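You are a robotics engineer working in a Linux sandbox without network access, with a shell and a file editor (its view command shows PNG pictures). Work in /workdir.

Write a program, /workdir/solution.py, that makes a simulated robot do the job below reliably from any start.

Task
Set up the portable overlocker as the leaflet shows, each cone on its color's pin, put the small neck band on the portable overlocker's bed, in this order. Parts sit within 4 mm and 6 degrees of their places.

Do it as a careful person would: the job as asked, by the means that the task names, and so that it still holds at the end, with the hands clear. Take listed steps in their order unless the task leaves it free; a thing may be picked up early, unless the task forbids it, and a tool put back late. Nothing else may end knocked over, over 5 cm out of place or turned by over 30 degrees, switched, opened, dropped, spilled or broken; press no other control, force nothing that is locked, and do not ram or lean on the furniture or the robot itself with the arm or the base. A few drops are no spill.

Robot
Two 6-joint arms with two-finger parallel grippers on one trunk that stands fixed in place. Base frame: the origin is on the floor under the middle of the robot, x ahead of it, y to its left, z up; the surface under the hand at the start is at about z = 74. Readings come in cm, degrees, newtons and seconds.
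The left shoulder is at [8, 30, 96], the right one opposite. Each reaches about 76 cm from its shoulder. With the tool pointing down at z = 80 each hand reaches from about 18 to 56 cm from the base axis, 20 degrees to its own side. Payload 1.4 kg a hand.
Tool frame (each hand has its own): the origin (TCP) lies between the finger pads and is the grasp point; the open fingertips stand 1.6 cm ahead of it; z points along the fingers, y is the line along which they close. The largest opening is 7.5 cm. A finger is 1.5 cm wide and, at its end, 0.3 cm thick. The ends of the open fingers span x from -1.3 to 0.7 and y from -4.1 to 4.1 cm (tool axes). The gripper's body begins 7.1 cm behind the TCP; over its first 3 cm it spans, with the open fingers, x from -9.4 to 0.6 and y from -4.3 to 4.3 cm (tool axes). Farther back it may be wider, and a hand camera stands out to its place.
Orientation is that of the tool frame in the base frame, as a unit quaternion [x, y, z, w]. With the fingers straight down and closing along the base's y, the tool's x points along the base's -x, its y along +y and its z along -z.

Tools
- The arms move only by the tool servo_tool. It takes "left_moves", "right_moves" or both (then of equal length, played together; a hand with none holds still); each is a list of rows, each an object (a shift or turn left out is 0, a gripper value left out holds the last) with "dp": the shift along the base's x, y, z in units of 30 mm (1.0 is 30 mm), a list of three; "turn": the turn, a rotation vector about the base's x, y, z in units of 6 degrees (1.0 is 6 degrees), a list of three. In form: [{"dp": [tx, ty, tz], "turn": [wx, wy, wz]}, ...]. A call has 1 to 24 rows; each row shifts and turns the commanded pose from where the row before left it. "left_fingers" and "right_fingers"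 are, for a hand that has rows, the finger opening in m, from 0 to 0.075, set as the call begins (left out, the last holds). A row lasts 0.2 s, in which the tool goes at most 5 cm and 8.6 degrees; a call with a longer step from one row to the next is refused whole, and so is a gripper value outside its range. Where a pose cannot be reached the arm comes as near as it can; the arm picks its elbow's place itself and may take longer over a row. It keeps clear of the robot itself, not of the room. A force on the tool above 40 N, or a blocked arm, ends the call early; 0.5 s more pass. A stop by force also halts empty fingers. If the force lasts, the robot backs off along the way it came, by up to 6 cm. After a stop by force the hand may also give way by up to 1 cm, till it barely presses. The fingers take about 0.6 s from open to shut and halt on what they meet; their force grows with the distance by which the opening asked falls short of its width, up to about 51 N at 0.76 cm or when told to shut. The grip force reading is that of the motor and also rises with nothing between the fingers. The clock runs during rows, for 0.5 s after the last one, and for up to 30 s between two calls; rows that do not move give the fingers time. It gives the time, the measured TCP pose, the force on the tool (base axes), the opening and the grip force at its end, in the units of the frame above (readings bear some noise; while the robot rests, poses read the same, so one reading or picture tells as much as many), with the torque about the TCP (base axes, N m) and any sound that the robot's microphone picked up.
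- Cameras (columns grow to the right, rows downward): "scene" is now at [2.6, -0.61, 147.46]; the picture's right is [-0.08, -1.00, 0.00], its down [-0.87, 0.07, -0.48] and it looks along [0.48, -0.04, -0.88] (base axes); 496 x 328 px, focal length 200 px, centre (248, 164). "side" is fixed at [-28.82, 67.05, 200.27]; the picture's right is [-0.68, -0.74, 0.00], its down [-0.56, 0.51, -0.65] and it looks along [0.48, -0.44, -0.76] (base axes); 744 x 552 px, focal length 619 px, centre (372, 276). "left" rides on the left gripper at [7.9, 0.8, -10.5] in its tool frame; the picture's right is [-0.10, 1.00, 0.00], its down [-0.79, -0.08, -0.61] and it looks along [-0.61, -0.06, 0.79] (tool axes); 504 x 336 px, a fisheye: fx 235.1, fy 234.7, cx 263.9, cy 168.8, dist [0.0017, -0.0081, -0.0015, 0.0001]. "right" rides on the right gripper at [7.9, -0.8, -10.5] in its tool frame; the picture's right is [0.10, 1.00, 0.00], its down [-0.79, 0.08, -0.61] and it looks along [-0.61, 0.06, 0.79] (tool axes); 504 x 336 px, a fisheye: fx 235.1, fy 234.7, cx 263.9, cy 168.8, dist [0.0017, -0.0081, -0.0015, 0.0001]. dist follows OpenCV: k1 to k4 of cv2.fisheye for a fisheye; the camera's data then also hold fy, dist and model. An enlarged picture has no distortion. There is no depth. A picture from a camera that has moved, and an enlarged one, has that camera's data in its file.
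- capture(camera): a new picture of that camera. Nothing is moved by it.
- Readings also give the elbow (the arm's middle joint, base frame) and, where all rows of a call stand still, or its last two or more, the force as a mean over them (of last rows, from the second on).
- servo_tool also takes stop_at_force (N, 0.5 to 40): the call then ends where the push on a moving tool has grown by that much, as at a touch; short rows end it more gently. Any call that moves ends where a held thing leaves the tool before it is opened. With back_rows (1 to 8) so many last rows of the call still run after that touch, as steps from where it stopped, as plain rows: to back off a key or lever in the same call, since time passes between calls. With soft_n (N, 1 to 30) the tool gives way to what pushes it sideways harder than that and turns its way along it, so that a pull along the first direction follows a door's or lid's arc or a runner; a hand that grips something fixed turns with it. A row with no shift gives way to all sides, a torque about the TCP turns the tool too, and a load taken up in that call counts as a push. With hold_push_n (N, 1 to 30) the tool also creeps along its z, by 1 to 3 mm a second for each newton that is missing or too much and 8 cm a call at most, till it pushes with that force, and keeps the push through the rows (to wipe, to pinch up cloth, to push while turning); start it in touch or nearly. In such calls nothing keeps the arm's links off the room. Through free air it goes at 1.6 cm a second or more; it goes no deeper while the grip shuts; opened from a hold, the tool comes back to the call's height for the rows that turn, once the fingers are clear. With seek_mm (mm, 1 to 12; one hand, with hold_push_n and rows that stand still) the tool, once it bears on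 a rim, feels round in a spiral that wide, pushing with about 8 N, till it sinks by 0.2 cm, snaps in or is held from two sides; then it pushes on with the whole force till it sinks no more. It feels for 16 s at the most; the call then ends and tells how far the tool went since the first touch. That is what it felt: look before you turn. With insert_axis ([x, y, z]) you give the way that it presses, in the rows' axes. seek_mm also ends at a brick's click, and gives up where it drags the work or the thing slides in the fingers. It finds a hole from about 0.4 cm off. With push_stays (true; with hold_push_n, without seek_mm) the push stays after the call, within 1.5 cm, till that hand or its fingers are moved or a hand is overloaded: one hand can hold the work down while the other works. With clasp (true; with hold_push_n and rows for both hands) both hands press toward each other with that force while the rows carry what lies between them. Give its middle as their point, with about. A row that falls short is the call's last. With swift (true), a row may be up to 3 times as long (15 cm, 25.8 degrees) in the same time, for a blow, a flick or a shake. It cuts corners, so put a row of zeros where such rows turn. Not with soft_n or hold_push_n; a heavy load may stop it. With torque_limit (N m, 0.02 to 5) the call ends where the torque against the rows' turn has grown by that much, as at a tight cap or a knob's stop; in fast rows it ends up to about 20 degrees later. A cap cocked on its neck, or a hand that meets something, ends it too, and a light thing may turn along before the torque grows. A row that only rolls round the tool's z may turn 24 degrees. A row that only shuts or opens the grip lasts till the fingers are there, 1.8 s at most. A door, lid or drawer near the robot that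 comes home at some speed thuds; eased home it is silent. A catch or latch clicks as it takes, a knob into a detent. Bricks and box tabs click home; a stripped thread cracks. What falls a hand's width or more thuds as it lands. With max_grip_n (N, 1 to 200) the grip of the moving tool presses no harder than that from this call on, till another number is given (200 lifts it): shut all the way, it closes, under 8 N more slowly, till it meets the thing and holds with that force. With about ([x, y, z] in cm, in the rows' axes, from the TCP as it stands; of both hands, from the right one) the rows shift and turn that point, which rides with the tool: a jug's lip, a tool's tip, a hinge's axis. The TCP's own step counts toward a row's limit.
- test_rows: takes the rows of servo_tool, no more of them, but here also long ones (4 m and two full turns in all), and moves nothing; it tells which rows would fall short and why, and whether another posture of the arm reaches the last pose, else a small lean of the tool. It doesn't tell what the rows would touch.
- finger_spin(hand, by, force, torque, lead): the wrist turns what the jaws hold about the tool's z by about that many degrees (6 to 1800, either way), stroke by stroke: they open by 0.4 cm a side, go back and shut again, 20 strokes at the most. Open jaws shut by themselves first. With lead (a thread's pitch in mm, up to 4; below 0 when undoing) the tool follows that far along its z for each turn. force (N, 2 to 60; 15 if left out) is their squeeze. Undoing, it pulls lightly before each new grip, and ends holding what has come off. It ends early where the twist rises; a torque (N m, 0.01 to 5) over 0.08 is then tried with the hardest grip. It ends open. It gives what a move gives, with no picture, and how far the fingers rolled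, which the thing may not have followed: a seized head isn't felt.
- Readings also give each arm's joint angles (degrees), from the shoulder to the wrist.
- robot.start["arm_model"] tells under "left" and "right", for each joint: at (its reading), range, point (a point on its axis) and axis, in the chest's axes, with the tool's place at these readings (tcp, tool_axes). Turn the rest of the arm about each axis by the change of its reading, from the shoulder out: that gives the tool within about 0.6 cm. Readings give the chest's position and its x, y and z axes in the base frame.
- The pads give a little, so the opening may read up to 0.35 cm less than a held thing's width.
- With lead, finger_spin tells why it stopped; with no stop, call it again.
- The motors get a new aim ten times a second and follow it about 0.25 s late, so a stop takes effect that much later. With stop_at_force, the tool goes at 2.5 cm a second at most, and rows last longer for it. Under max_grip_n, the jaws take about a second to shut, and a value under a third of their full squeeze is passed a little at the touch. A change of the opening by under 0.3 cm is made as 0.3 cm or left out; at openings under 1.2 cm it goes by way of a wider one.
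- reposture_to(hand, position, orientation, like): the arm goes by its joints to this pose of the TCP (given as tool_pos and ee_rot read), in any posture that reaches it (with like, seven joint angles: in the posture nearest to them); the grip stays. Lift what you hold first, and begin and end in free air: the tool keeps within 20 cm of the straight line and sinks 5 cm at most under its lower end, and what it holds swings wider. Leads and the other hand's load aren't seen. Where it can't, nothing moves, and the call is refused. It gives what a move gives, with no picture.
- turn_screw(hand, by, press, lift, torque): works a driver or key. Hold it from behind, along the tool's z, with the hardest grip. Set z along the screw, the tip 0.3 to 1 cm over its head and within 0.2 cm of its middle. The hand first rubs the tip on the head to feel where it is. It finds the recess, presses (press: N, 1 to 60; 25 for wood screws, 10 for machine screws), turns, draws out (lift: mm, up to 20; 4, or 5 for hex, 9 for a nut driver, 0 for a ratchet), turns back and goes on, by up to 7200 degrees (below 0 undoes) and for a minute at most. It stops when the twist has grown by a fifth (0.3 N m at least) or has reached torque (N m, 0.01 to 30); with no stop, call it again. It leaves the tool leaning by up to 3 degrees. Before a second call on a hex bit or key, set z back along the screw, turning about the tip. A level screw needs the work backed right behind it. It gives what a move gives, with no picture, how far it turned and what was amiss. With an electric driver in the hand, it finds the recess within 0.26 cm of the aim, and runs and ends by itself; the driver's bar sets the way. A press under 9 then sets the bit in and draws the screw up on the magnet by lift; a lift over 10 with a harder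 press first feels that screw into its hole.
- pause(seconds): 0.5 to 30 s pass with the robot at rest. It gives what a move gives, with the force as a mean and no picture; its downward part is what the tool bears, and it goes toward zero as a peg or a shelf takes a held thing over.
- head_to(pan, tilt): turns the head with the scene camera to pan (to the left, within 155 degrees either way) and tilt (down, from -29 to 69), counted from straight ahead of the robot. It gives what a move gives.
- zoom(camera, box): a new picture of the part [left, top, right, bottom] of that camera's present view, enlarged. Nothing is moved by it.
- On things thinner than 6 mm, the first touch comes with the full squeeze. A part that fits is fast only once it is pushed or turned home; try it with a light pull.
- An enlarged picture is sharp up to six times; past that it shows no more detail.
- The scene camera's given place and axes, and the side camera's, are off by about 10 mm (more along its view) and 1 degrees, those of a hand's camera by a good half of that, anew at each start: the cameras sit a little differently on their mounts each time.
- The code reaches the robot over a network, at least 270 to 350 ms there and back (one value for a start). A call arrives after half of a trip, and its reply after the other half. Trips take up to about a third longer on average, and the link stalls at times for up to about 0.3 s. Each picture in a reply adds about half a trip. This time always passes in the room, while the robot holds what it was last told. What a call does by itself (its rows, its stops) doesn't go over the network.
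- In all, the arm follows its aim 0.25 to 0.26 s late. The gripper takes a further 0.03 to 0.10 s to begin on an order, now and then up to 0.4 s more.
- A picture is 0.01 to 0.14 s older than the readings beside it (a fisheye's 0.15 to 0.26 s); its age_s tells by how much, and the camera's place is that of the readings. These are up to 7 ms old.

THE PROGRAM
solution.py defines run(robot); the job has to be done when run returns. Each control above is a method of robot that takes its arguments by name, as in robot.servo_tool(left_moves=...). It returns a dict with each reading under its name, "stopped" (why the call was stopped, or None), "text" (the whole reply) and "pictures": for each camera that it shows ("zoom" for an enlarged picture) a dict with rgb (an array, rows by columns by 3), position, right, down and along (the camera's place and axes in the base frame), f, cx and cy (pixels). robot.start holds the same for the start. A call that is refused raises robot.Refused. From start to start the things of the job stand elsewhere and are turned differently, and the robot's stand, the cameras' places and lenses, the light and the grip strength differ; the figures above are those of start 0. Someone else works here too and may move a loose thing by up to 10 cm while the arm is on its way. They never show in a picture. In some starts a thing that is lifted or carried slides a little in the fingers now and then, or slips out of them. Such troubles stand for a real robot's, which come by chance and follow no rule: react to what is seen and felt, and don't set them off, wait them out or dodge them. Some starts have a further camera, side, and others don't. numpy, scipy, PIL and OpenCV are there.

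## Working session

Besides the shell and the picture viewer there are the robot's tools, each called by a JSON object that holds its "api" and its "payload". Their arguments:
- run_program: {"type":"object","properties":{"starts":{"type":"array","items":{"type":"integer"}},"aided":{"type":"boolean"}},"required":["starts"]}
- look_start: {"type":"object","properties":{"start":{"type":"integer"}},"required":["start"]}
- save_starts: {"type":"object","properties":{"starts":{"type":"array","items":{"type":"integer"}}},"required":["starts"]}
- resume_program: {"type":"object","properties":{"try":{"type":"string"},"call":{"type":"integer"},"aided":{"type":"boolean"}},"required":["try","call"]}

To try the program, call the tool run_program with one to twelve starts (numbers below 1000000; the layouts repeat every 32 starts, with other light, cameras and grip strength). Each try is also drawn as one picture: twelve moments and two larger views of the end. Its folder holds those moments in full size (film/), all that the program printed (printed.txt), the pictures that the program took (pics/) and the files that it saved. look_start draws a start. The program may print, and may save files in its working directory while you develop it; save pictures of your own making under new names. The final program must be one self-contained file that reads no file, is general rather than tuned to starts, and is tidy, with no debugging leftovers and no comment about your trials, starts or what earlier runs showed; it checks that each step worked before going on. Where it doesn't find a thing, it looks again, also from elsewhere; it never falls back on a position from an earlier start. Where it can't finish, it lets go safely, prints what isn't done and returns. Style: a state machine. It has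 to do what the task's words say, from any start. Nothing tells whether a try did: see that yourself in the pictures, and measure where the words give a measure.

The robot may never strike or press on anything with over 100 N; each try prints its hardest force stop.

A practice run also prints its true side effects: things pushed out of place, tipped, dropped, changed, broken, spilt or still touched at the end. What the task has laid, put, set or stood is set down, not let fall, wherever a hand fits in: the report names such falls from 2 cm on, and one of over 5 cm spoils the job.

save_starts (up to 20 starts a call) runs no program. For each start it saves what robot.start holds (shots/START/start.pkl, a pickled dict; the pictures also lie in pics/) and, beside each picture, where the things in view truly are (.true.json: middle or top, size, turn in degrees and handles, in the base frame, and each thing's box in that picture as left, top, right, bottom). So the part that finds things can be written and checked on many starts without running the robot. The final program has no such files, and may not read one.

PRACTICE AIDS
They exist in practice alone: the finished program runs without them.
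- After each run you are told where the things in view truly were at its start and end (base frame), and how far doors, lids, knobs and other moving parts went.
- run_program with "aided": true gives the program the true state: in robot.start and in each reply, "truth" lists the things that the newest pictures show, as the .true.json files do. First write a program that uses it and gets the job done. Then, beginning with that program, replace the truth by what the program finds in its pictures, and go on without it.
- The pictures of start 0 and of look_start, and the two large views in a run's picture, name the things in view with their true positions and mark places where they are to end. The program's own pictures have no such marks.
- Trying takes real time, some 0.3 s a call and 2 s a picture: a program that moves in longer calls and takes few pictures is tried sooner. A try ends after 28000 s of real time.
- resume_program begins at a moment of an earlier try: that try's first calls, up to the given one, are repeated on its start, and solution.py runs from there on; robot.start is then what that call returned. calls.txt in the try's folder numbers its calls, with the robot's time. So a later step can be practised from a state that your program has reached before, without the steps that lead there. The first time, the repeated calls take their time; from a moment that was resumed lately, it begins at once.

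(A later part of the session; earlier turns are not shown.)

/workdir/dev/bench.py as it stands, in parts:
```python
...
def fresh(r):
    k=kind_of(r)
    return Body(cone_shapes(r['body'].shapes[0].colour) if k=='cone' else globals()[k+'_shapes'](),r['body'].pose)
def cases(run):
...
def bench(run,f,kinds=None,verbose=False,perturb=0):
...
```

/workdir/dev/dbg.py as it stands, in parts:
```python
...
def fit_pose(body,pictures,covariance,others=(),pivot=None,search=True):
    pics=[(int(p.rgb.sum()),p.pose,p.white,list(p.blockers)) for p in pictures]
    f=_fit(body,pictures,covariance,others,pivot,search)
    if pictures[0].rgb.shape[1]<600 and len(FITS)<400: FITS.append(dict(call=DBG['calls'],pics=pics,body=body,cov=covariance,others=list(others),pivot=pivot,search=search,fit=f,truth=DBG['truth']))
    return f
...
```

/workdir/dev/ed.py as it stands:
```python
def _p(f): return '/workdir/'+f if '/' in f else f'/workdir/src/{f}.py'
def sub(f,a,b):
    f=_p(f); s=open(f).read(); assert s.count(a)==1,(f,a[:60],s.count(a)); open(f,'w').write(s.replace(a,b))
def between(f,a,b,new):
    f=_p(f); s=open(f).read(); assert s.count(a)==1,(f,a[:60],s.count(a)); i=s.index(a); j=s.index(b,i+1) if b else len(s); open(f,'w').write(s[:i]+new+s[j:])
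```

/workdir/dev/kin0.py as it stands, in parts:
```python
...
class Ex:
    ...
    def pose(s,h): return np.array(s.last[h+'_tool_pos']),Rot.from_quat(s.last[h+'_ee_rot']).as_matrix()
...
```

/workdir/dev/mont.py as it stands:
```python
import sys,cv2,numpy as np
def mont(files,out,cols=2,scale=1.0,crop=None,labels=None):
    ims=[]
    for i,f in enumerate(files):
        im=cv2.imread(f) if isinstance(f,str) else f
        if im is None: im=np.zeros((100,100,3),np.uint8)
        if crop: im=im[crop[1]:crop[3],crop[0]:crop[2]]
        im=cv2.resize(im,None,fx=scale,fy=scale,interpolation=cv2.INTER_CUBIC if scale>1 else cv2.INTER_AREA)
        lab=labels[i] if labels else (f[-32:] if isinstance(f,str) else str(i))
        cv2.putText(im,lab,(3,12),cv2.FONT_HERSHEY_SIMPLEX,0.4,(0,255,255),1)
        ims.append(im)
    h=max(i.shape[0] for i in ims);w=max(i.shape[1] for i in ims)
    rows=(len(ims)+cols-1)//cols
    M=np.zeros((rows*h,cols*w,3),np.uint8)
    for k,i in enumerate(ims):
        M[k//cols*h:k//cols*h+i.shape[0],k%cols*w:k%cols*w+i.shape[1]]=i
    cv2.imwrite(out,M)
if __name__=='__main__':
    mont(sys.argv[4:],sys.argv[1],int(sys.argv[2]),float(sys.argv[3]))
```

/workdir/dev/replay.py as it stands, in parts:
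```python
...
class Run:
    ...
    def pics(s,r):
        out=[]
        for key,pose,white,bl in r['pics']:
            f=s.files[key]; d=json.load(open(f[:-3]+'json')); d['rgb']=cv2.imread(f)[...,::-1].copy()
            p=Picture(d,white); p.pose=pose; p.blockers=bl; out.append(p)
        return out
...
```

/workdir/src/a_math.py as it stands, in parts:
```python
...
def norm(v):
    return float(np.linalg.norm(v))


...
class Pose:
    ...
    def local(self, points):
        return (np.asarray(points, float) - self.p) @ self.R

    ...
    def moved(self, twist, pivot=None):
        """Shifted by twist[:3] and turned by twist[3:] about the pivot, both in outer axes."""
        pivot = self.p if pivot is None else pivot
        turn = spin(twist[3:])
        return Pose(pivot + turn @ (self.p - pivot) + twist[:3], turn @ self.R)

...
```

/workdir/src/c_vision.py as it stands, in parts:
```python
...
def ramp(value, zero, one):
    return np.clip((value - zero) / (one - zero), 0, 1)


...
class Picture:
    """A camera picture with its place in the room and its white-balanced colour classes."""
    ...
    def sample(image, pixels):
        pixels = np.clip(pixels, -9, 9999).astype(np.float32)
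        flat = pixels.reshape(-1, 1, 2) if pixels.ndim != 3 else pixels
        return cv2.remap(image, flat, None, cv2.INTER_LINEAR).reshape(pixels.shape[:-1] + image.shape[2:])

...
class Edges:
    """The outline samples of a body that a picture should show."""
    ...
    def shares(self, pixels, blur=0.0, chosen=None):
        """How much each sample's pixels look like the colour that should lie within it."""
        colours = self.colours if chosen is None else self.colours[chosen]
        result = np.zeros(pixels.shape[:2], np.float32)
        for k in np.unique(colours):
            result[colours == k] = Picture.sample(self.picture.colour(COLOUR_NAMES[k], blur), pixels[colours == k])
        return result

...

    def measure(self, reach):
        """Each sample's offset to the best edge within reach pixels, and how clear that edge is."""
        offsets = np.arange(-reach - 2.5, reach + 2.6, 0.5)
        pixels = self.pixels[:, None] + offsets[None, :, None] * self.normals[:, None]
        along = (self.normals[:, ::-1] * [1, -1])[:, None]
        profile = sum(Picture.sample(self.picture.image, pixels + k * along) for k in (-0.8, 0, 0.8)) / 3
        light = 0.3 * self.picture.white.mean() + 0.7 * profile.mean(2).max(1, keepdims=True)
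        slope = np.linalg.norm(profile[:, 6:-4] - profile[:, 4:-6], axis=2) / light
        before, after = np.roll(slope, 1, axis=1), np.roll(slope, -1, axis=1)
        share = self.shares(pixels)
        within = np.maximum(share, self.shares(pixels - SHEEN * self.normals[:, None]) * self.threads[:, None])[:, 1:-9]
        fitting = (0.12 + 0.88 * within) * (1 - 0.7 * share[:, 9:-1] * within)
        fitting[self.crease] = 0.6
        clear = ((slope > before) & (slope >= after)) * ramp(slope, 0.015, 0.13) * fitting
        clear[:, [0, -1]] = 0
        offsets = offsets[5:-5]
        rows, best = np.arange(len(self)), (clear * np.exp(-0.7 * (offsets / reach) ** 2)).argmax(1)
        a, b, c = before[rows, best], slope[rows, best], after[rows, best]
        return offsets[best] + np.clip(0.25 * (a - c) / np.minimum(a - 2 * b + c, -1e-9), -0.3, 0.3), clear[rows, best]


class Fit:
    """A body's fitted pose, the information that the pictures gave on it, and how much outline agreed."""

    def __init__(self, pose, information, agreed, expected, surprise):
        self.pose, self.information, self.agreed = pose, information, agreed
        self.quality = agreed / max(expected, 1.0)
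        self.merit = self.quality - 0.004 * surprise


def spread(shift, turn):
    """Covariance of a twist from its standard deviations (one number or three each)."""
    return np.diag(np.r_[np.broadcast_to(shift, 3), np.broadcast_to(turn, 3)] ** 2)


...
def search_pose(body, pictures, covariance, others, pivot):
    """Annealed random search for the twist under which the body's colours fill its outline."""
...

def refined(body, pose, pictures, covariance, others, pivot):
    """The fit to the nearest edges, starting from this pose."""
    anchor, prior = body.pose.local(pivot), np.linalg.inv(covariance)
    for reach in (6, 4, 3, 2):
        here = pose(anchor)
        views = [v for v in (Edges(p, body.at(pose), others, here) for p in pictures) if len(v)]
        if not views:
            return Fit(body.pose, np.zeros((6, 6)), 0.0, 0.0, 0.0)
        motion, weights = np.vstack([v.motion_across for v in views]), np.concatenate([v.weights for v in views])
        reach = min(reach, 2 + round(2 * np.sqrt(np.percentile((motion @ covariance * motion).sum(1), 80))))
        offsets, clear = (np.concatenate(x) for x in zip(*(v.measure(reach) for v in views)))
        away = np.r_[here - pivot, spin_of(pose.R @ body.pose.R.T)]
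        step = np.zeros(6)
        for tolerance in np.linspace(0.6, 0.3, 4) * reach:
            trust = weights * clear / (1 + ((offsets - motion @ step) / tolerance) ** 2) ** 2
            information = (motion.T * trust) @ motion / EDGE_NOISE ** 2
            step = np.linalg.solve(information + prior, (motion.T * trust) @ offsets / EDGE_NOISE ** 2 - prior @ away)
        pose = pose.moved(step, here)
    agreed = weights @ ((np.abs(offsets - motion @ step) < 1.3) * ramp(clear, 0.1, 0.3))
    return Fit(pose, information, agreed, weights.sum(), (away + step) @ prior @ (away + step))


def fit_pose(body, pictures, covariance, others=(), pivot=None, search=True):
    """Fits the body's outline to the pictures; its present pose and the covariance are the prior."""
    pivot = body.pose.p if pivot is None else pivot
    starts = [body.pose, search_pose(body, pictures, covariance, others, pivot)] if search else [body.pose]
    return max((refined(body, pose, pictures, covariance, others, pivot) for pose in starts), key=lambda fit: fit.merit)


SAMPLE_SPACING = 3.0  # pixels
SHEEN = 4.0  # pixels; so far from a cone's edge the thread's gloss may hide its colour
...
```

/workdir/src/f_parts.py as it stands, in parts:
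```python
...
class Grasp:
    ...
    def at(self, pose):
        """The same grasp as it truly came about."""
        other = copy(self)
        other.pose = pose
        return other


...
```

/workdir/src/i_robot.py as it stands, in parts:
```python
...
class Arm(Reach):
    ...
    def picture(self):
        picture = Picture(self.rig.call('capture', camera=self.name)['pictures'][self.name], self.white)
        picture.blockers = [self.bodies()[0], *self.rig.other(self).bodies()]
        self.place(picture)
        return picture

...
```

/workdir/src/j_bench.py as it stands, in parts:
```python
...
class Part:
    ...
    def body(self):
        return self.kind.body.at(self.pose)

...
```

View /tmp/m.png

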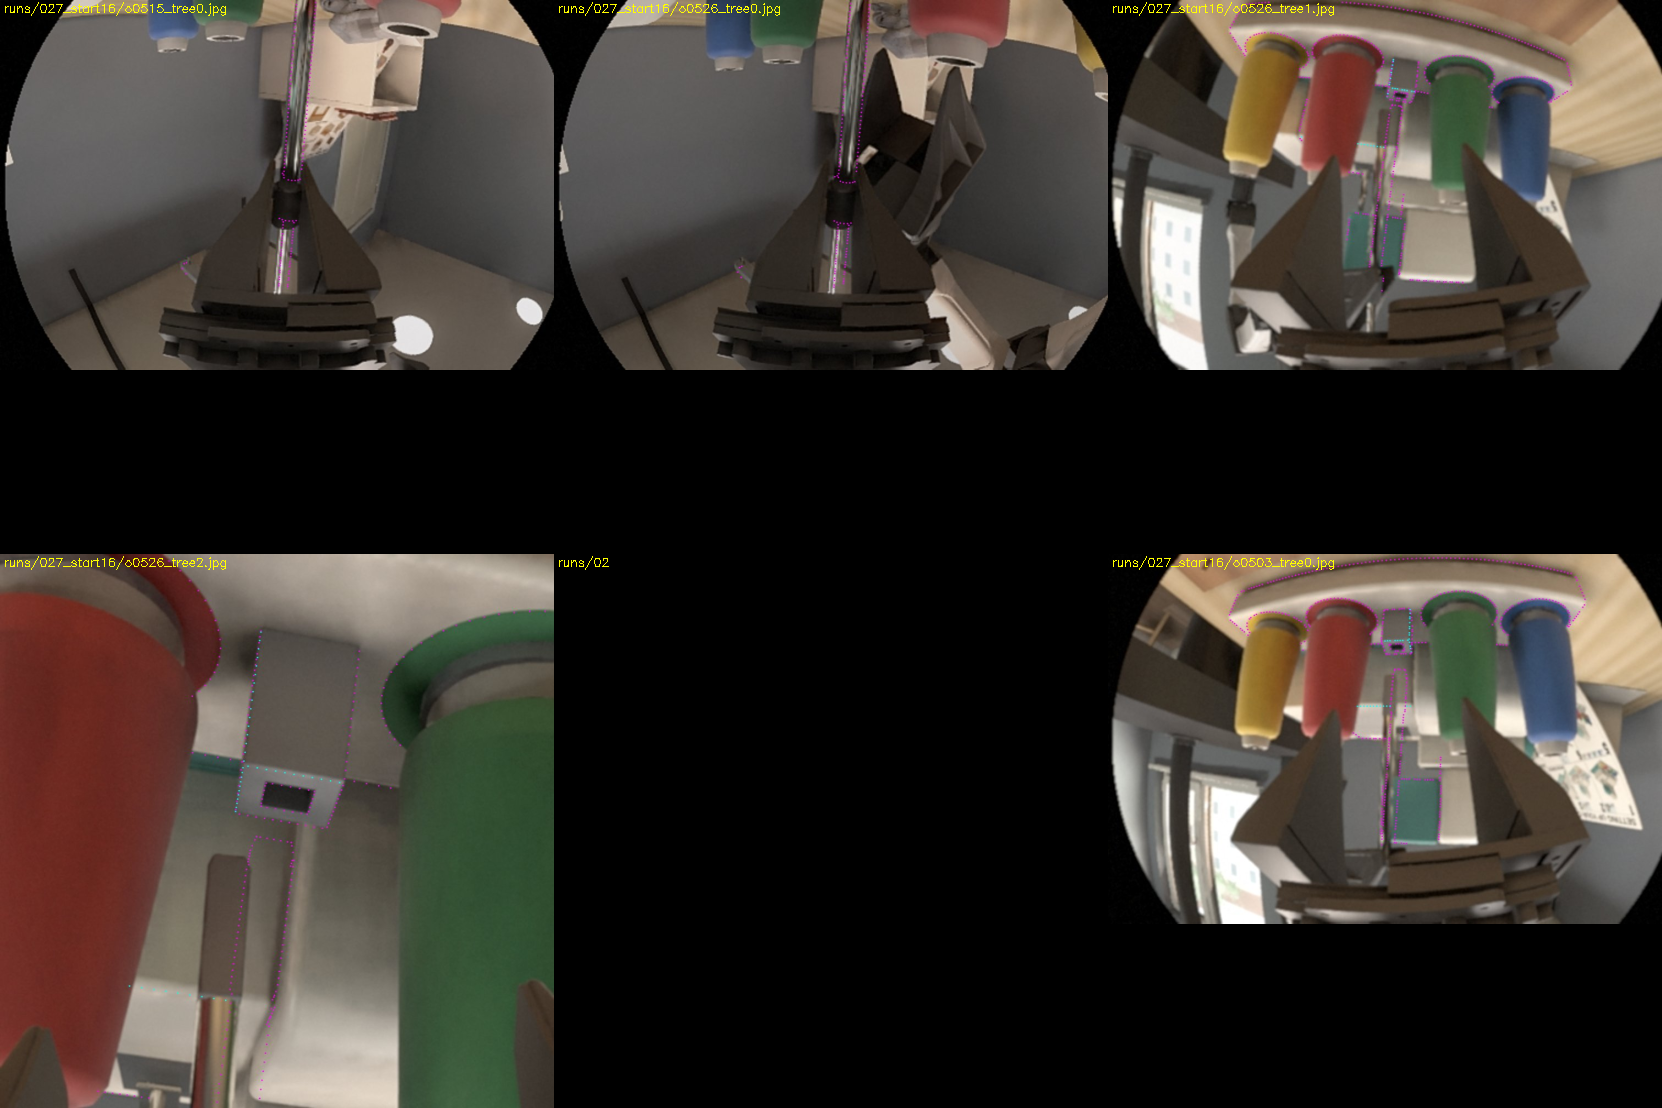

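```bash
cd /workdir && cat > /tmp/ed1.py <<'E'
exec(open('/workdir/dev/ed.py').read())
between('c_vision','    def measure(self, reach):','class Fit:','''    def profiles(self, reach):
        """Offsets across the outline within reach pixels; for each sample the slope there, and how clear an edge lies there."""
        offsets = np.arange(-reach - 2.5, reach + 2.6, 0.5)
        pixels = self.pixels[:, None] + offsets[None, :, None] * self.normals[:, None]
        along = (self.normals[:, ::-1] * [1, -1])[:, None]
        profile = sum(Picture.sample(self.picture.image, pixels + k * along) for k in (-0.8, 0, 0.8)) / 3
        light = 0.3 * self.picture.white.mean() + 0.7 * profile.mean(2).max(1, keepdims=True)
        slope = np.linalg.norm(profile[:, 6:-4] - profile[:, 4:-6], axis=2) / light
        share = self.shares(pixels)
        within = np.maximum(share, self.shares(pixels - SHEEN * self.normals[:, None]) * self.threads[:, None])[:, 1:-9]
        fitting = (0.12 + 0.88 * within) * (1 - 0.7 * share[:, 9:-1] * within)
        fitting[self.crease] = 0.6
        peaks = (slope > np.roll(slope, 1, axis=1)) & (slope >= np.roll(slope, -1, axis=1))
        clear = peaks * ramp(slope, 0.015, 0.13) * fitting
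        clear[:, [0, -1]] = 0
        return offsets[5:-5], slope, clear

    def measure(self, reach):
        """Each sample's offset to the best edge within reach pixels, and how clear that edge is."""
        offsets, slope, clear = self.profiles(reach)
        rows, best = np.arange(len(self)), (clear * np.exp(-0.7 * (offsets / reach) ** 2)).argmax(1)
        a, b, c = (slope[rows, best + k - len(offsets) * (k > 0)] for k in (-1, 0, 1))
        return offsets[best] + np.clip(0.25 * (a - c) / np.minimum(a - 2 * b + c, -1e-9), -0.3, 0.3), clear[rows, best]

    def support(self, twists, width):
        """For each twist of the body: how much of its outline meets an edge within width pixels."""
        shifts = self.motion_across @ twists.T
        offsets, _, clear = self.profiles(min(int(np.abs(shifts).max()) + 3, 90))
        near = cv2.dilate(ramp(clear, 0.05, 0.3), np.ones((1, 2 * round(2 * width) + 1)))
        near = cv2.GaussianBlur(near - near.mean(1, keepdims=True), (0, 1), width)
        places = np.clip(np.rint(2 * (shifts - offsets[0])), 0, len(offsets) - 1).astype(int)
        return self.weights @ np.take_along_axis(near, places, 1)


''')
sub('c_vision','def refined(','''def scanned_poses(body, pictures, covariance, others, pivot):
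    """A few poses in which the outline meets many edges; bare metal has no colour to search by."""
    generator, root = np.random.default_rng(0), np.linalg.cholesky(covariance)
    views = [v for v in (Edges(p, body, others, pivot) for p in pictures) if len(v)]
    steps = 1.3 * generator.standard_normal((6000, 6))
    for width, scale in ((3, 0.25), (1.5, 0.1), (1, 0)):
        scores = sum(v.support(steps @ root.T, width) for v in views) - 0.5 * (steps ** 2).sum(1)
        marks = np.vstack([v.motion_across[::7] for v in views]) @ root @ steps.T if views else steps.T
        best = []
        for _ in range(8 if scale else 3):
            best.append(steps[scores.argmax()])
            scores[np.abs(marks - marks[:, scores.argmax(), None]).max(0) < 3 * width + 3] = -np.inf
        steps = np.repeat(best, 500 if scale else 1, 0)
        steps = steps + scale * generator.standard_normal(steps.shape)
    return [body.pose.moved(root @ step, pivot) for step in steps]


def refined(''')
sub('c_vision','''    starts = [body.pose, search_pose(body, pictures, covariance, others, pivot)] if search else [body.pose]
''','''    starts = [body.pose, search_pose(body, pictures, covariance, others, pivot)] if search else [body.pose]
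    if search and body.shapes[0].colour == 'metal':
        starts += scanned_poses(body, pictures, covariance, others, pivot)
''')
E
python /tmp/ed1.py; cat > /tmp/t1.py <<'E'
exec(open('/workdir/dev/bench.py').read())
from mont import mont
ims=[]
for run in ['021','025_start4','027_start16']:
    for R,r,k,true,mid in cases(run):
        if k!='tree' or len(r['pics'])<3: continue
        P=R.pics(r); b=fresh(r); own=len(P)%2; Q=P[own:]
        t=time.time(); f=fit_pose(b,Q,spread(.45,2.5),r['others'],b.pose(mid),True); M=r['others'][0].pose
        T=[t for t in r['truth'] if 'tree' in t['name']][0]
        print(run,r['call'],len(P),f'{time.time()-t:.1f}s q{f.quality:.2f} was {r["fit"].quality:.2f}','foot',M.local(f.pose.p),M.local(r['fit'].pose.p),'err',f.pose(mid)-true,r['fit'].pose(mid)-true,f'tilt {f.pose.tilt:.1f}',T['tilt'])
        for p in Q[1::2]:
            im=np.ascontiguousarray((255*(p.rgb[...,::-1]/255.)**.7).astype(np.uint8))
            for u in Edges(p,b.at(f.pose),r['others'],f.pose.p).pixels: cv2.circle(im,tuple(np.round(u).astype(int)),1,(255,0,255),-1)
            ims.append(im)
mont(ims,'/tmp/m.png',6,.55)
E
cd dev && python /tmp/t1.py 2>&1 | tail -20 || true; cd /workdir; PYTHONPATH=dev python /tmp/t1.py 2>&1 | tail -20
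```

```text
021 355 3 0.3s q0.89 was 0.83 foot [-0.3  -0.47  8.61] [-0.29 -0.49  8.62] err [-0.01  0.05  0.01] [ 0.03 -0.03  0.01] tilt 1.7 1
021 361 3 0.3s q0.82 was 0.73 foot [-0.06  0.07  7.27] [-0.03  0.    7.25] err [-0.02  0.1  -0.03] [-0.    0.06 -0.05] tilt 0.2 0
025_start4 415 4 0.5s q0.91 was 0.73 foot [ 0.06 -0.14  9.37] [ 0.1  -0.17  9.27] err [-0.01  0.    0.06] [-0.03  0.02 -0.03] tilt 1.3 1
025_start4 423 4 0.5s q0.86 was 0.70 foot [-0.02 -0.05  7.31] [-0.02 -0.05  7.31] err [-0.02  0.09  0.01] [-0.05  0.11  0.01] tilt 0.2 0
027_start16 503 4 0.5s q0.73 was 0.27 foot [-0.38 -0.46  9.12] [ 0.38 -0.06  8.88] err [-0.    0.04  0.02] [ 0.22  0.48 -0.22] tilt 1.1 1
027_start16 519 3 0.3s q0.79 was 0.38 foot [-0.58 -0.14  9.25] [0.48 0.64 9.15] err [-0.11  0.22  0.05] [ 0.24  0.57 -0.06] tilt 1.9 2
027_start16 526 3 0.3s q0.59 was 0.47 foot [-1.15 -0.52  7.17] [-0.19 -0.22  7.78] err [-0.07  0.48 -0.76] [-0.    0.48 -0.12] tilt 3.4 4
027_start16 533 3 0.3s q0.73 was 0.38 foot [-0.67 -0.48  7.74] [0.18 0.04 7.42] err [-0.12  0.24  0.11] [-0.06  0.38 -0.18] tilt 3.3 4
027_start16 537 3 0.3s q0.79 was 0.41 foot [-0.75 -0.82  8.16] [-0.11 -0.21  7.96] err [-0.13  0.18  0.02] [-0.15  0.4  -0.14] tilt 4.1 4
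Traceback (most recent call last):
  File "/tmp/t1.py", line 1, in <module>
    exec(open('/workdir/dev/bench.py').read())
    ~~~~^^^^^^^^^^^^^^^^^^^^^^^^^^^^^^^^^^^^^^
  File "<string>", line 1, in <module>
  File "<string>", line 1, in <module>
  File "<string>", line 3, in <module>
  File "/workdir/src/a_math.py", line 6, in <module>
    import cv2
ModuleNotFoundError: No module named 'cv2'
```

View /tmp/m.png

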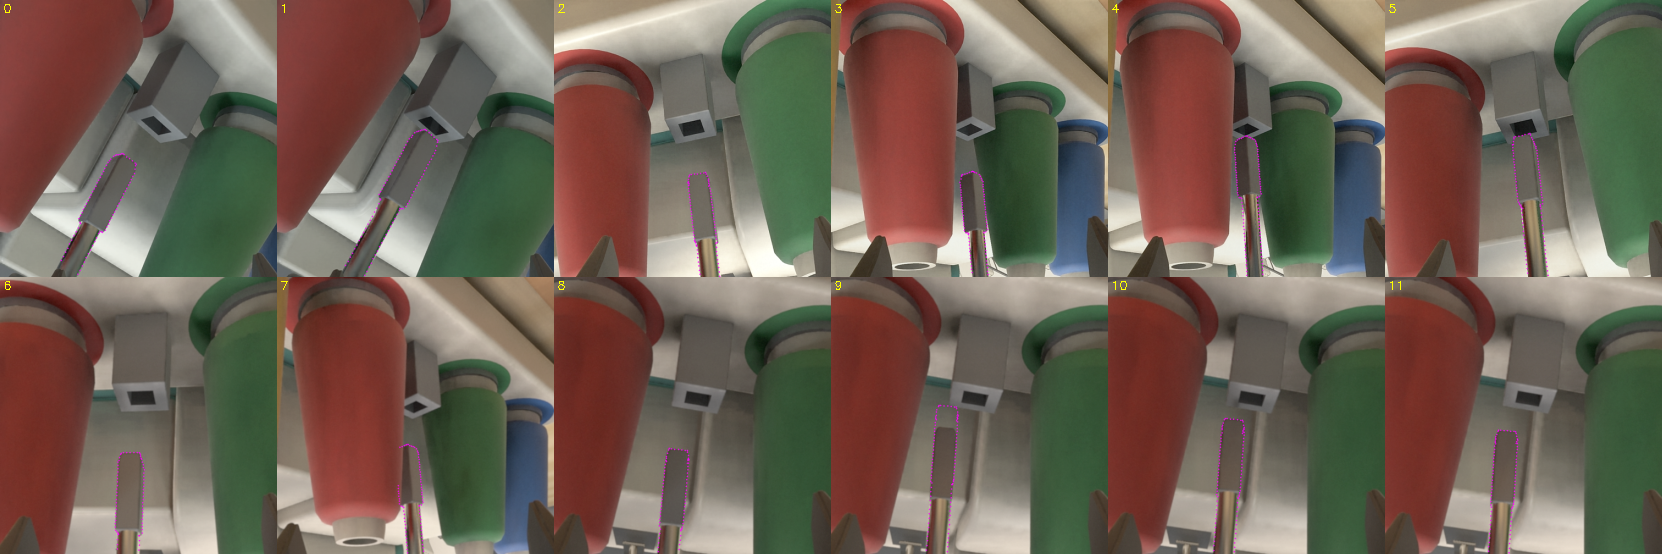

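```bash
cd /workdir && sed -n 60,288p src/g_plan.py
```

```text
        apart = np.linalg.norm(centres[:, hand, None] - own[:, None], axis=-1) - radii[hand, None] - 6.0
        radius = ((posture.wrist - arm_base(self.side)) * posture.outward).sum(1)
        return np.min([gaps, apart.min((1, 2)), radius - 9], axis=0)


class Site:
    """A tool pose at a part, with the way by which the open hand comes or leaves."""

    def __init__(self, tool, way, cost):
        self.tool, self.way, self.cost = tool, way, cost


APPROACH = 7.0


def best_site(reach, kind, grasp, pose, rise, obstacles):
    """The best way to have the grasp on a part at this pose, such that it can rise by so much in the hand."""
    frames = pose.R @ kind.symmetries
    p, R = pose.p + frames @ grasp.pose.p, frames @ grasp.pose.R
    if joints_for(reach.side, p, R)[1].max() < -8:
        return None
    joints, room = reach.joints_to(p, R)
    raised, raised_room = reach.joints_to(p + rise * Z, R)
    room = np.minimum(room, raised_room)
    keep = np.flatnonzero(room > 1)
    if not len(keep):
        return None
    part = kind.body.at(pose)
    gap = reach.clearance(joints[keep], grasp.opening, obstacles, part=part)
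    keep, gap = keep[gap > 0.1], gap[gap > 0.1]
    if not len(keep):
        return None
    p, R, joints, raised, room = p[keep], R[keep], joints[keep], raised[keep], room[keep]
    for share in (0.3, 0.65, 1.0):
        gap = np.minimum(gap, reach.clearance(joints + share * (raised - joints), grasp.width, obstacles) - 0.2 * share)
    best = None
    for way in (-R[:, :, 2], unit(Z - R[:, :, 2]), np.tile(Z, (len(p), 1))):
        away, away_room = reach.joints_to(p + APPROACH * way, R)
        least = gap
        for share in (0.15, 0.35, 0.65, 1.0):
            along = reach.joints_to(p + share * APPROACH * way, R)[0]
            least = np.minimum(least, reach.clearance(along, grasp.opening, obstacles, part=part) - 0.3 * share)
        slack = np.minimum(room, away_room)
        cost = (3 * ramp(least, 1.3, 0.1) ** 2 + 0.3 * ramp(least, FAR, 0) + 2 * ramp(slack, 14, 1) ** 2
                + 0.6 * (joints[:, 4] / 80) ** 2 + 0.3 * (joints[:, 5] / 110) ** 2)
        cost[(least < 0.1) | (slack < 1)] = np.inf
        k = cost.argmin()
        if cost[k] < (best.cost if best else np.inf):
            best = Site(Pose(p[k], R[k]), APPROACH * way[k], cost[k])
    return best


class Hold:
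    """An arm's grasp on a part at one site; without a site the part is in the hand already."""

    def __init__(self, arm, grasp, site, cost):
        self.arm, self.grasp, self.site, self.cost = arm, grasp, site, cost

    def body(self):
        """The arm as it stands at the site."""
        joints = self.arm.joints_to(self.site.tool.p[None], self.site.tool.R[None])[0]
        return self.arm.body(joints, self.grasp.opening)


class Leg:
    """What is done in one grasp: the part is taken by the pick and brought to the target, at the place.

    The target is its seat, a spot on the table, or a pose in the air where the taker takes it over.
    """

    def __init__(self, pick, target, place, cost, final=False, taker=None):
        self.arm, self.grasp, self.pick = pick.arm, pick.grasp, pick.site
        self.target, self.place, self.cost, self.final, self.taker = target, place, cost, final, taker


class Planner:
    """Plans how a part gets from where it is to its seat, over which it needs room to rise."""

    def __init__(self, arms, kind, start, goal, rise, obstacles, held=None):
        self.arms, self.kind, self.obstacles, self.held = arms, kind, obstacles, held
        self.start, self.goal, self.rise = start, goal, rise
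        self.options = [(arm, grasp) for grasp in sorted(kind.grasps, key=lambda g: g.cost) for arm in arms]
        self.pick, self.place = lru_cache(None)(self.pick), lru_cache(None)(self.place)

    def hold(self, arm, grasp, pose, rise, cost, others=()):
        site = best_site(arm, self.kind, grasp, pose, rise, [*self.obstacles, *others])
        return site and Hold(arm, grasp, site, cost + site.cost)

    def pick(self, arm, grasp):
        return self.held or self.hold(arm, grasp, self.start, self.kind.lift, grasp.cost)

    def place(self, arm, grasp):
        return self.hold(arm, grasp, self.goal, self.rise, grasp.sway)

    def direct(self):
        best = None
        for arm, grasp in [(self.held.arm, self.held.grasp)] if self.held else self.options:
            bound = best.cost if best else np.inf
            pick = grasp.cost + grasp.sway < bound and self.pick(arm, grasp)
            place = pick and pick.cost + grasp.sway < bound and self.place(arm, grasp)
            if place and pick.cost + place.cost < bound:
                best = Leg(pick, self.goal, place.site, pick.cost + place.cost, final=True)
        return best

    def few(self, find, extra):
        """The cheapest few holds of each arm at each width, with grasps that differ."""
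        chosen = []
        for hold in sorted(filter(None, (find(*option) for option in self.options)), key=lambda h: h.cost + extra(h)):
            own = [h.grasp.pose for h in chosen if h.arm is hold.arm and h.grasp.width == hold.grasp.width]
            if len(own) < 5 and all(norm(hold.grasp.pose.twist_to(pose) * [6, 6, 6, 1, 1, 1]) > 17 for pose in own):
                chosen.append(Hold(hold.arm, hold.grasp, hold.site, hold.cost + extra(hold)))
        return chosen

    def cheapest(self, holds, pose, rise, bound, others=()):
        """The best of these holds that also serves at the pose, and how it does, if cheaper than bound."""
        best = None
        for hold in holds:
            there = hold.cost < bound and self.hold(hold.arm, hold.grasp, pose, rise, hold.cost, others)
            if there and there.cost < bound:
                best, bound = (hold, there), there.cost
        return best or (None, None)

    def detour(self, stops, aloft, bound):
        """The first leg of the best plan with a change of grasp at one of the stops, if cheaper than bound."""
        picks = [self.held] if self.held else self.few(self.pick, lambda hold: 0)
        places = self.few(self.place, lambda hold: hold.grasp.cost)
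        best, rise = None, 0.0 if aloft else self.kind.lift
        for stop, taker in product(stops, self.arms):
            takes = [hold for hold in places if hold.arm is taker]
            gives = [hold for hold in picks if not (aloft and hold.arm is taker)]
            if not takes or not gives:
                continue
            pick, down = self.cheapest(gives, stop, rise, bound - takes[0].cost)
            up = down and self.cheapest(takes, stop, rise, bound - down.cost, [down.body()] if aloft else [])[1]
            if up and aloft:
                down = self.hold(pick.arm, pick.grasp, stop, rise, pick.cost, [up.body()])
            if up and down and down.cost + up.cost < bound:
                bound = down.cost + up.cost
                best = Leg(pick, stop, down.site, bound + DETOUR_COST, taker=up if aloft else None)
        return best

    def plan(self, table_stops, air_stops):
        best = self.direct()
        for stops, aloft in ((table_stops, False), (air_stops, True)):
            if not best or best.cost > 4.5 + 3 * (not best.final):
                best = self.detour(stops, aloft, best.cost - DETOUR_COST if best else np.inf) or best
        return best


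DETOUR_COST = 1.0
JOINT_TRAVEL = np.array([0.7, 0.7, 0.6, 0.4, 0.3, 0.2])  # roughly the hand's way in cm per degree
PATH_MARGIN = 2.0


def travel(a, b):
    return np.linalg.norm((a - b) * JOINT_TRAVEL, axis=-1)


class Course:
    """The search for joint waypoints from start to goal that keep clear of the obstacles."""

    def __init__(self, reach, start, goal, opening, obstacles, load):
        self.side, self.ends, self.margin = reach.side, np.array([start, goal]), PATH_MARGIN
        self.clearance = lambda joints: reach.clearance(joints, opening, obstacles, load)
        self.end_gaps = self.clearance(self.ends)

    def free_share(self, a, b):
        """How much of the way from a to b is clear; near the ends less room has to do."""
        count = int(travel(a, b)) + 1
        joints = a + np.outer(np.arange(1, count + 1) / count, b - a)
        needed = (self.end_gaps + 0.12 * travel(joints[:, None], self.ends)).min(1) - 0.15
        blocked = self.clearance(joints) < np.minimum(needed, self.margin)
        return blocked.argmax() / count if blocked.any() else 1.0

    def passable(self, a, b):
        return self.free_share(a, b) == 1

    def arches(self):
        """Ways that go up, across and down, the shortest first."""
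        ends, paths = Posture(self.side, self.ends), []
        for rise, back, level in product((4, 8, 13, 19, 26, 34), (0, 8), (0, 1)):
            heights = rise + level * (ends.p[:, 2].max() - ends.p[:, 2])
            shifts = np.outer(heights, Z) - back * ends.outward
            (low, low_room), (high, room) = (joints_for(self.side, ends.p + k * shifts, ends.R) for k in (0.4, 1))
            if min(*low_room, *room) > 3:
                paths.append(np.array([self.ends[0], low[0], high[0], high[1], low[1], self.ends[1]]))
        return sorted(paths, key=lambda path: travel(path[1:], path[:-1]).sum())

    def grown(self, generator, tries):
        """A way where two random trees from the ends meet, or None."""
        wide = np.array([35, 45, 45, 50, 35, 30])
        low, high = np.maximum(self.ends.min(0) - wide, JOINT_LOW + 4), np.minimum(self.ends.max(0) + wide, JOINT_HIGH - 4)
        low[2] = max(low[2], 32)
        trees = [[[end]] for end in self.ends]
        for turn in range(tries):
            target, joined = generator.uniform(low, high), []
            for tree in trees[::1 if turn % 2 else -1]:
                branch = tree[travel(np.array([path[-1] for path in tree]), target).argmin()]
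                share = self.free_share(branch[-1], target)
                target = branch[-1] + (1 if share == 1 else 0.7 * share) * (target - branch[-1])
                if travel(branch[-1], target) < 1 and share < 1:
                    break
                tree.append(branch + [target])
                joined.append(share == 1)
            if joined[1:] == [True]:
                return trees[0][-1] + trees[1][-1][-2::-1]
        return None

    def shortened(self, path, generator, tries):
        path = list(path)
        for _ in range(tries):
            if len(path) > 2:
                i, j = np.sort(generator.choice(len(path) - 1, 2, replace=False))
                a, b = (path[k] + np.clip(generator.uniform(-0.5, 1.5), 0, 1) * (path[k + 1] - path[k]) for k in (i, j))
                if self.passable(a, b):
                    path = path[:i + 1] + [a, b] + path[j + 1:]
                    path = path[:1] + [q for p, q in zip(path, path[1:]) if travel(p, q) > 1e-6]
        return path

    def find(self):
        for path in [self.ends, *self.arches()]:
            if all(self.passable(path[k], path[k + 1]) for k in np.argsort(-travel(path[1:], path[:-1]))):
                return list(path)
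        generator = np.random.default_rng(0)
        for self.margin in (PATH_MARGIN, PATH_MARGIN / 2):
            path = self.grown(generator, 700)
            if path is not None:
                return self.shortened(path, generator, 40)
        return None
```

```bash
cd /workdir && wc -l src/*.py dev/*.py && cat src/i_robot.py
```

```text
    99 src/a_math.py
   261 src/b_shapes.py
   302 src/c_vision.py
    80 src/d_models.py
   157 src/e_arm.py
   106 src/f_parts.py
   288 src/g_plan.py
   165 src/h_survey.py
   205 src/i_robot.py
   298 src/j_bench.py
   190 src/k_skills.py
   245 src/l_job.py
    39 dev/aid.py
    40 dev/arm1.py
    44 dev/arm2.py
    37 dev/ba1.py
    82 dev/ba2.py
    30 dev/bench.py
    10 dev/build.py
   129 dev/dbg.py
     5 dev/ed.py
    48 dev/feas.py
    24 dev/feas2.py
    49 dev/fing1.py
    14 dev/grip0.py
    72 dev/kin0.py
    19 dev/lib.py
    25 dev/mach0.py
    19 dev/mbench.py
    19 dev/mont.py
    72 dev/pfit.py
    39 dev/pick0.py
    29 dev/replay.py
    20 dev/sv.py
    32 dev/svtest.py
    60 dev/view0.py
    27 dev/x1.py
    28 dev/x10.py
    25 dev/x11.py
    23 dev/x12.py
    36 dev/x2.py
    27 dev/x3.py
    36 dev/x4.py
    33 dev/x5.py
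    25 dev/x6.py
    19 dev/x7.py
    19 dev/x8.py
    20 dev/x9.py
  3671 total


# --------------------------------------------------------------------------- driving the robot

STILL = {'dp': [0, 0, 0]}
MAX_ROWS = 24
GUARD = 25  # N; a force that the joints' friction does not feign
CREEP = 0.32  # cm a row
PANORAMA_SCALE = 3


def row_of(twist):
    return {'dp': [float(v) / 3 for v in twist[:3]], 'turn': [float(v) / 6 for v in twist[3:]]}


def exposed_like(whole, tile):
    """The pixels of an enlarged picture, made as bright as they are in the whole one."""
    rgb, scale = np.asarray(tile['rgb'], np.float32), tile['f'] / whole.f[0]
    warp = np.c_[scale * np.eye(2), np.array([tile['cx'], tile['cy']]) - 0.5 - scale * whole.c]
    model = cv2.warpAffine(whole.image, warp, rgb.shape[1::-1], borderMode=cv2.BORDER_REPLICATE)
    wanted, present = (cv2.GaussianBlur(image.mean(2), (0, 0), 25) + 1 for image in (model, rgb))
    return np.clip(rgb * (wanted / present)[..., None], 0, 255).astype(np.uint8)


class Arm(Reach):
    """An arm with its gripper and camera."""

    def __init__(self, rig, name, side):
        super().__init__(side)
        self.rig, self.name, self.joints = rig, name, None
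        self.note(rig.robot.start)
        self.mount = self.given_mount = self.reading.inv() @ Picture(rig.robot.start['pictures'][name]).given
        self.white, self.calibrated = None, False
        self.exit = None  # the pose to which the hand draws back from close quarters

    def note(self, reply):
        """Takes over the readings; what was learnt of the last posture fades as the arm leaves it."""
        turn = Rotation.from_quat(reply[self.name + '_ee_rot']).as_matrix()
        self.reading = Pose(reply[self.name + '_tool_pos'], turn)
        self.opening, self.force = reply[self.name + '_opening'], np.array(reply[self.name + '_force'])
        before, self.joints = self.joints, joints_for(self.side, self.reading.p, self.reading.R)[0][0]
        if before is not None and norm(self.joints - before) > 0.15:
            fading = np.ones(len(self.errors))
            fading[-6:] = 0.9 * np.exp(-norm(self.joints - before) / 40)
            self.errors = self.errors * fading
            self.doubt = self.doubt * np.outer(fading, fading) + np.diag(1 - fading ** 2)

    @property
    def modes(self):
        return Posture(self.side, self.joints).error_modes()[0]

    @property
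    def tool(self):
        return self.reading.moved(self.modes @ self.errors)

    def bodies(self):
        """The hand, and the links with the camera, where they are now."""
        centres, radii = self.balls(self.joints, self.opening)
        chosen = np.r_[:len(LINK_RADII), -5:0]
        return [Body(hand_shapes(round(self.opening, 1)), self.tool), Body([Balls(centres[0, chosen], radii[chosen])])]

    def send(self, rows, opening=None, **options):
        if opening is not None:
            options[self.name + '_fingers'] = float(np.clip(opening, 0, MAX_OPENING)) / 100
        return self.rig.call('servo_tool', **{self.name + '_moves': rows}, **options)

    def fingers(self, opening, **options):
        return self.send([STILL] * 3, opening, **options)

    def follow(self, path, speed):
        """Runs along joint waypoints at about speed cm a row, slower at ends and bends; tells if the hand arrived."""
        fine = np.vstack([a + np.outer(np.arange(50) / 50, b - a) for a, b in zip(path, path[1:])] + [path[-1]])
        posture = Posture(self.side, fine)
        turns = np.linalg.norm(spin_of(posture.R[1:] @ posture.R[:-1].transpose(0, 2, 1)), axis=1)
        steps = np.maximum(np.linalg.norm(np.diff(posture.p, axis=0), axis=1), turns / 2) / speed
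        done = np.cumsum(steps) - steps / 2
        legs = np.diff(posture.p[::50], axis=0)
        bends = [done[50 * k] for k in range(1, len(legs)) if angle_between(legs[k - 1], legs[k]) > 40]
        steps = steps / np.clip(np.sqrt(np.abs(done[:, None] - [0, *bends, steps.sum()]).min(1) / 1.5), 0.35, 1)
        clock = np.r_[0, np.cumsum(steps)]
        ticks = np.linspace(0, clock[-1], int(clock[-1]) + 2)[1:]
        posture = Posture(self.side, np.array([np.interp(ticks, clock, column) for column in fine.T]).T)
        poses = [Pose(p, R) for p, R in zip(posture.p, posture.R)]
        for batch in np.array_split(np.arange(len(poses)), -(-len(poses) // MAX_ROWS)):
            stops = [self.reading] + [poses[k] for k in batch]
            reply = self.send([row_of(a.twist_to(b)) for a, b in zip(stops, stops[1:])])
            miss = self.reading.twist_to(stops[-1])
            if reply['stopped'] or norm(miss[:3]) > 1.5 or norm(miss[3:]) > 4:
                return False
        return True

    def twist_to(self, target):
        """The change of the reading that brings the true tool to the target."""
        posture = Posture(self.side, self.joints_to(target.p[None], target.R[None])[0])
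        return self.reading.twist_to(Pose(posture.p[0], posture.R[0]))

    def glide(self, target, speed=1.5, **options):
        """Goes straight to the target at speed cm a row."""
        twist = self.twist_to(target)
        count = min(int(max(norm(twist[:3]), norm(twist[3:]) / 2.5) / speed) + 1, MAX_ROWS)
        return self.send([row_of(twist / count)] * count, **options)

    def settle(self, target):
        """Glides to the target, and again while the hand lies off; tells if it got there."""
        for _ in range(3):
            if self.glide(target, stop_at_force=GUARD)['stopped']:
                return False
            if norm(self.tool.p - target.p) < 0.2:
                break
        return norm(self.tool.p - target.p) < 0.7

    def creep(self, depth, push):
        """Sinks by about depth, or till the hand bears on something with this push."""
        count = int(max(depth, 0) / CREEP) + 3
        for rows in np.array_split(np.arange(count), -(-count // MAX_ROWS)):
            self.send([STILL] * len(rows), hold_push_n=push, insert_axis=[0, 0, -1])

    def picture(self):
        picture = Picture(self.rig.call('capture', camera=self.name)['pictures'][self.name], self.white)
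        picture.blockers = [self.bodies()[0], *self.rig.other(self).bodies()]
        self.place(picture)
        return picture

    def close_up(self, picture, point, half):
        """An enlargement round a point of the picture that was just taken."""
        centre = np.clip(picture.project(point), half, np.array(picture.free.shape[::-1]) - half)
        enlarged = Picture(self.rig.enlarged(self.name, centre - half, 2 * half), picture.white)
        enlarged.blockers = list(picture.blockers)
        self.place(enlarged)
        return enlarged

    def place(self, picture):
        """Gives a picture that was taken in the present posture its true place."""
        picture.pose = (picture.given @ self.given_mount.inv()).moved(self.modes @ self.errors) @ self.mount
        picture.blockers[0] = self.bodies()[0]

    def find_mount(self, picture):
        """Finds from the fingers' outline where the camera truly sits; tells how well that fitted."""
        picture.pose, blockers, picture.blockers = self.given_mount, picture.blockers, []
        fit = fit_pose(Body(finger_edges(self.opening)), [picture], spread(0.55, 0.4), pivot=self.given_mount.p)
        picture.blockers = blockers
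        return fit.quality, fit.pose.inv() @ self.given_mount

    def learn(self, picture, landmark, others):
        """Corrects the error modes by how a body of known place lies in the hand's picture."""
        modes, tool = self.modes, self.tool
        doubt = modes @ self.doubt @ modes.T
        unsure = np.trace(doubt[:3, :3]) > 0.15 or np.trace(doubt[3:, 3:]) > 0.8
        fit = fit_pose(landmark, [picture], doubt, others, tool.p, search=unsure)
        if fit.quality < 0.3 or fit.agreed < (45 if unsure else 25):
            return fit
        twist = tool.twist_to(landmark.pose @ fit.pose.inv() @ tool)
        link = self.doubt @ modes.T
        self.errors = self.errors + link @ np.linalg.solve(doubt, twist)
        self.doubt = self.doubt - link @ fit.information @ np.linalg.solve(np.eye(6) + doubt @ fit.information, link.T)
        self.place(picture)
        return fit


class Rig:
    """The robot's arms and its scene camera."""

    def __init__(self, robot):
        self.robot = robot
        self.arms = [Arm(self, 'left', 1), Arm(self, 'right', -1)]
        self.askew = Pose()  # the scene camera's true pose in its given one
        self.view = None  # its last whole picture

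    def other(self, arm):
        return self.arms[arm is self.arms[0]]

    def call(self, control, **arguments):
        reply = getattr(self.robot, control)(**arguments)
        if 'left_tool_pos' in reply:
            for arm in self.arms:
                arm.note(reply)
        return reply

    def enlarged(self, camera, corner, size):
        return self.call('zoom', camera=camera, box=[float(v) for v in np.r_[corner, corner + size]])['pictures']['zoom']

    def place(self, picture):
        """Gives a picture of the scene camera its true place, and the arms that stand in its way."""
        picture.pose = picture.given @ self.askew
        picture.blockers = [body for arm in self.arms for body in arm.bodies()]
        return picture

    def close_up(self, point):
        """The scene camera's sharpest picture round a point."""
        size = np.array(self.view.free.shape[::-1])
        corner = np.clip(self.view.project(point) - size / 12, 0, size * 5 / 6)
        return self.place(Picture(self.enlarged('scene', corner, size / 6)))

    def panorama(self, points):
        """One sharp picture of the scene camera that holds these points, put together from enlarged ones."""
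        whole = self.view = self.place(Picture(self.call('capture', camera='scene')['pictures']['scene']))
        pixels, size = whole.project(points), np.array(whole.free.shape[::-1])
        low, high = np.clip(pixels.min(0), 0, size), np.clip(pixels.max(0), 0, size)
        tile = size / PANORAMA_SCALE
        counts = np.clip(np.ceil((high - low) / tile - 0.1), 1, PANORAMA_SCALE).astype(int)
        corner = np.clip((low + high - counts * tile) / 2, 0, size - counts * tile)
        tiles = [[self.enlarged('scene', corner + tile * (column, row), tile) for column in range(counts[0])]
                 for row in range(counts[1])]
        rgb = np.vstack([np.hstack([exposed_like(whole, t) for t in row]) for row in tiles])
        return self.place(Picture({**tiles[0][0], 'rgb': rgb}))
```

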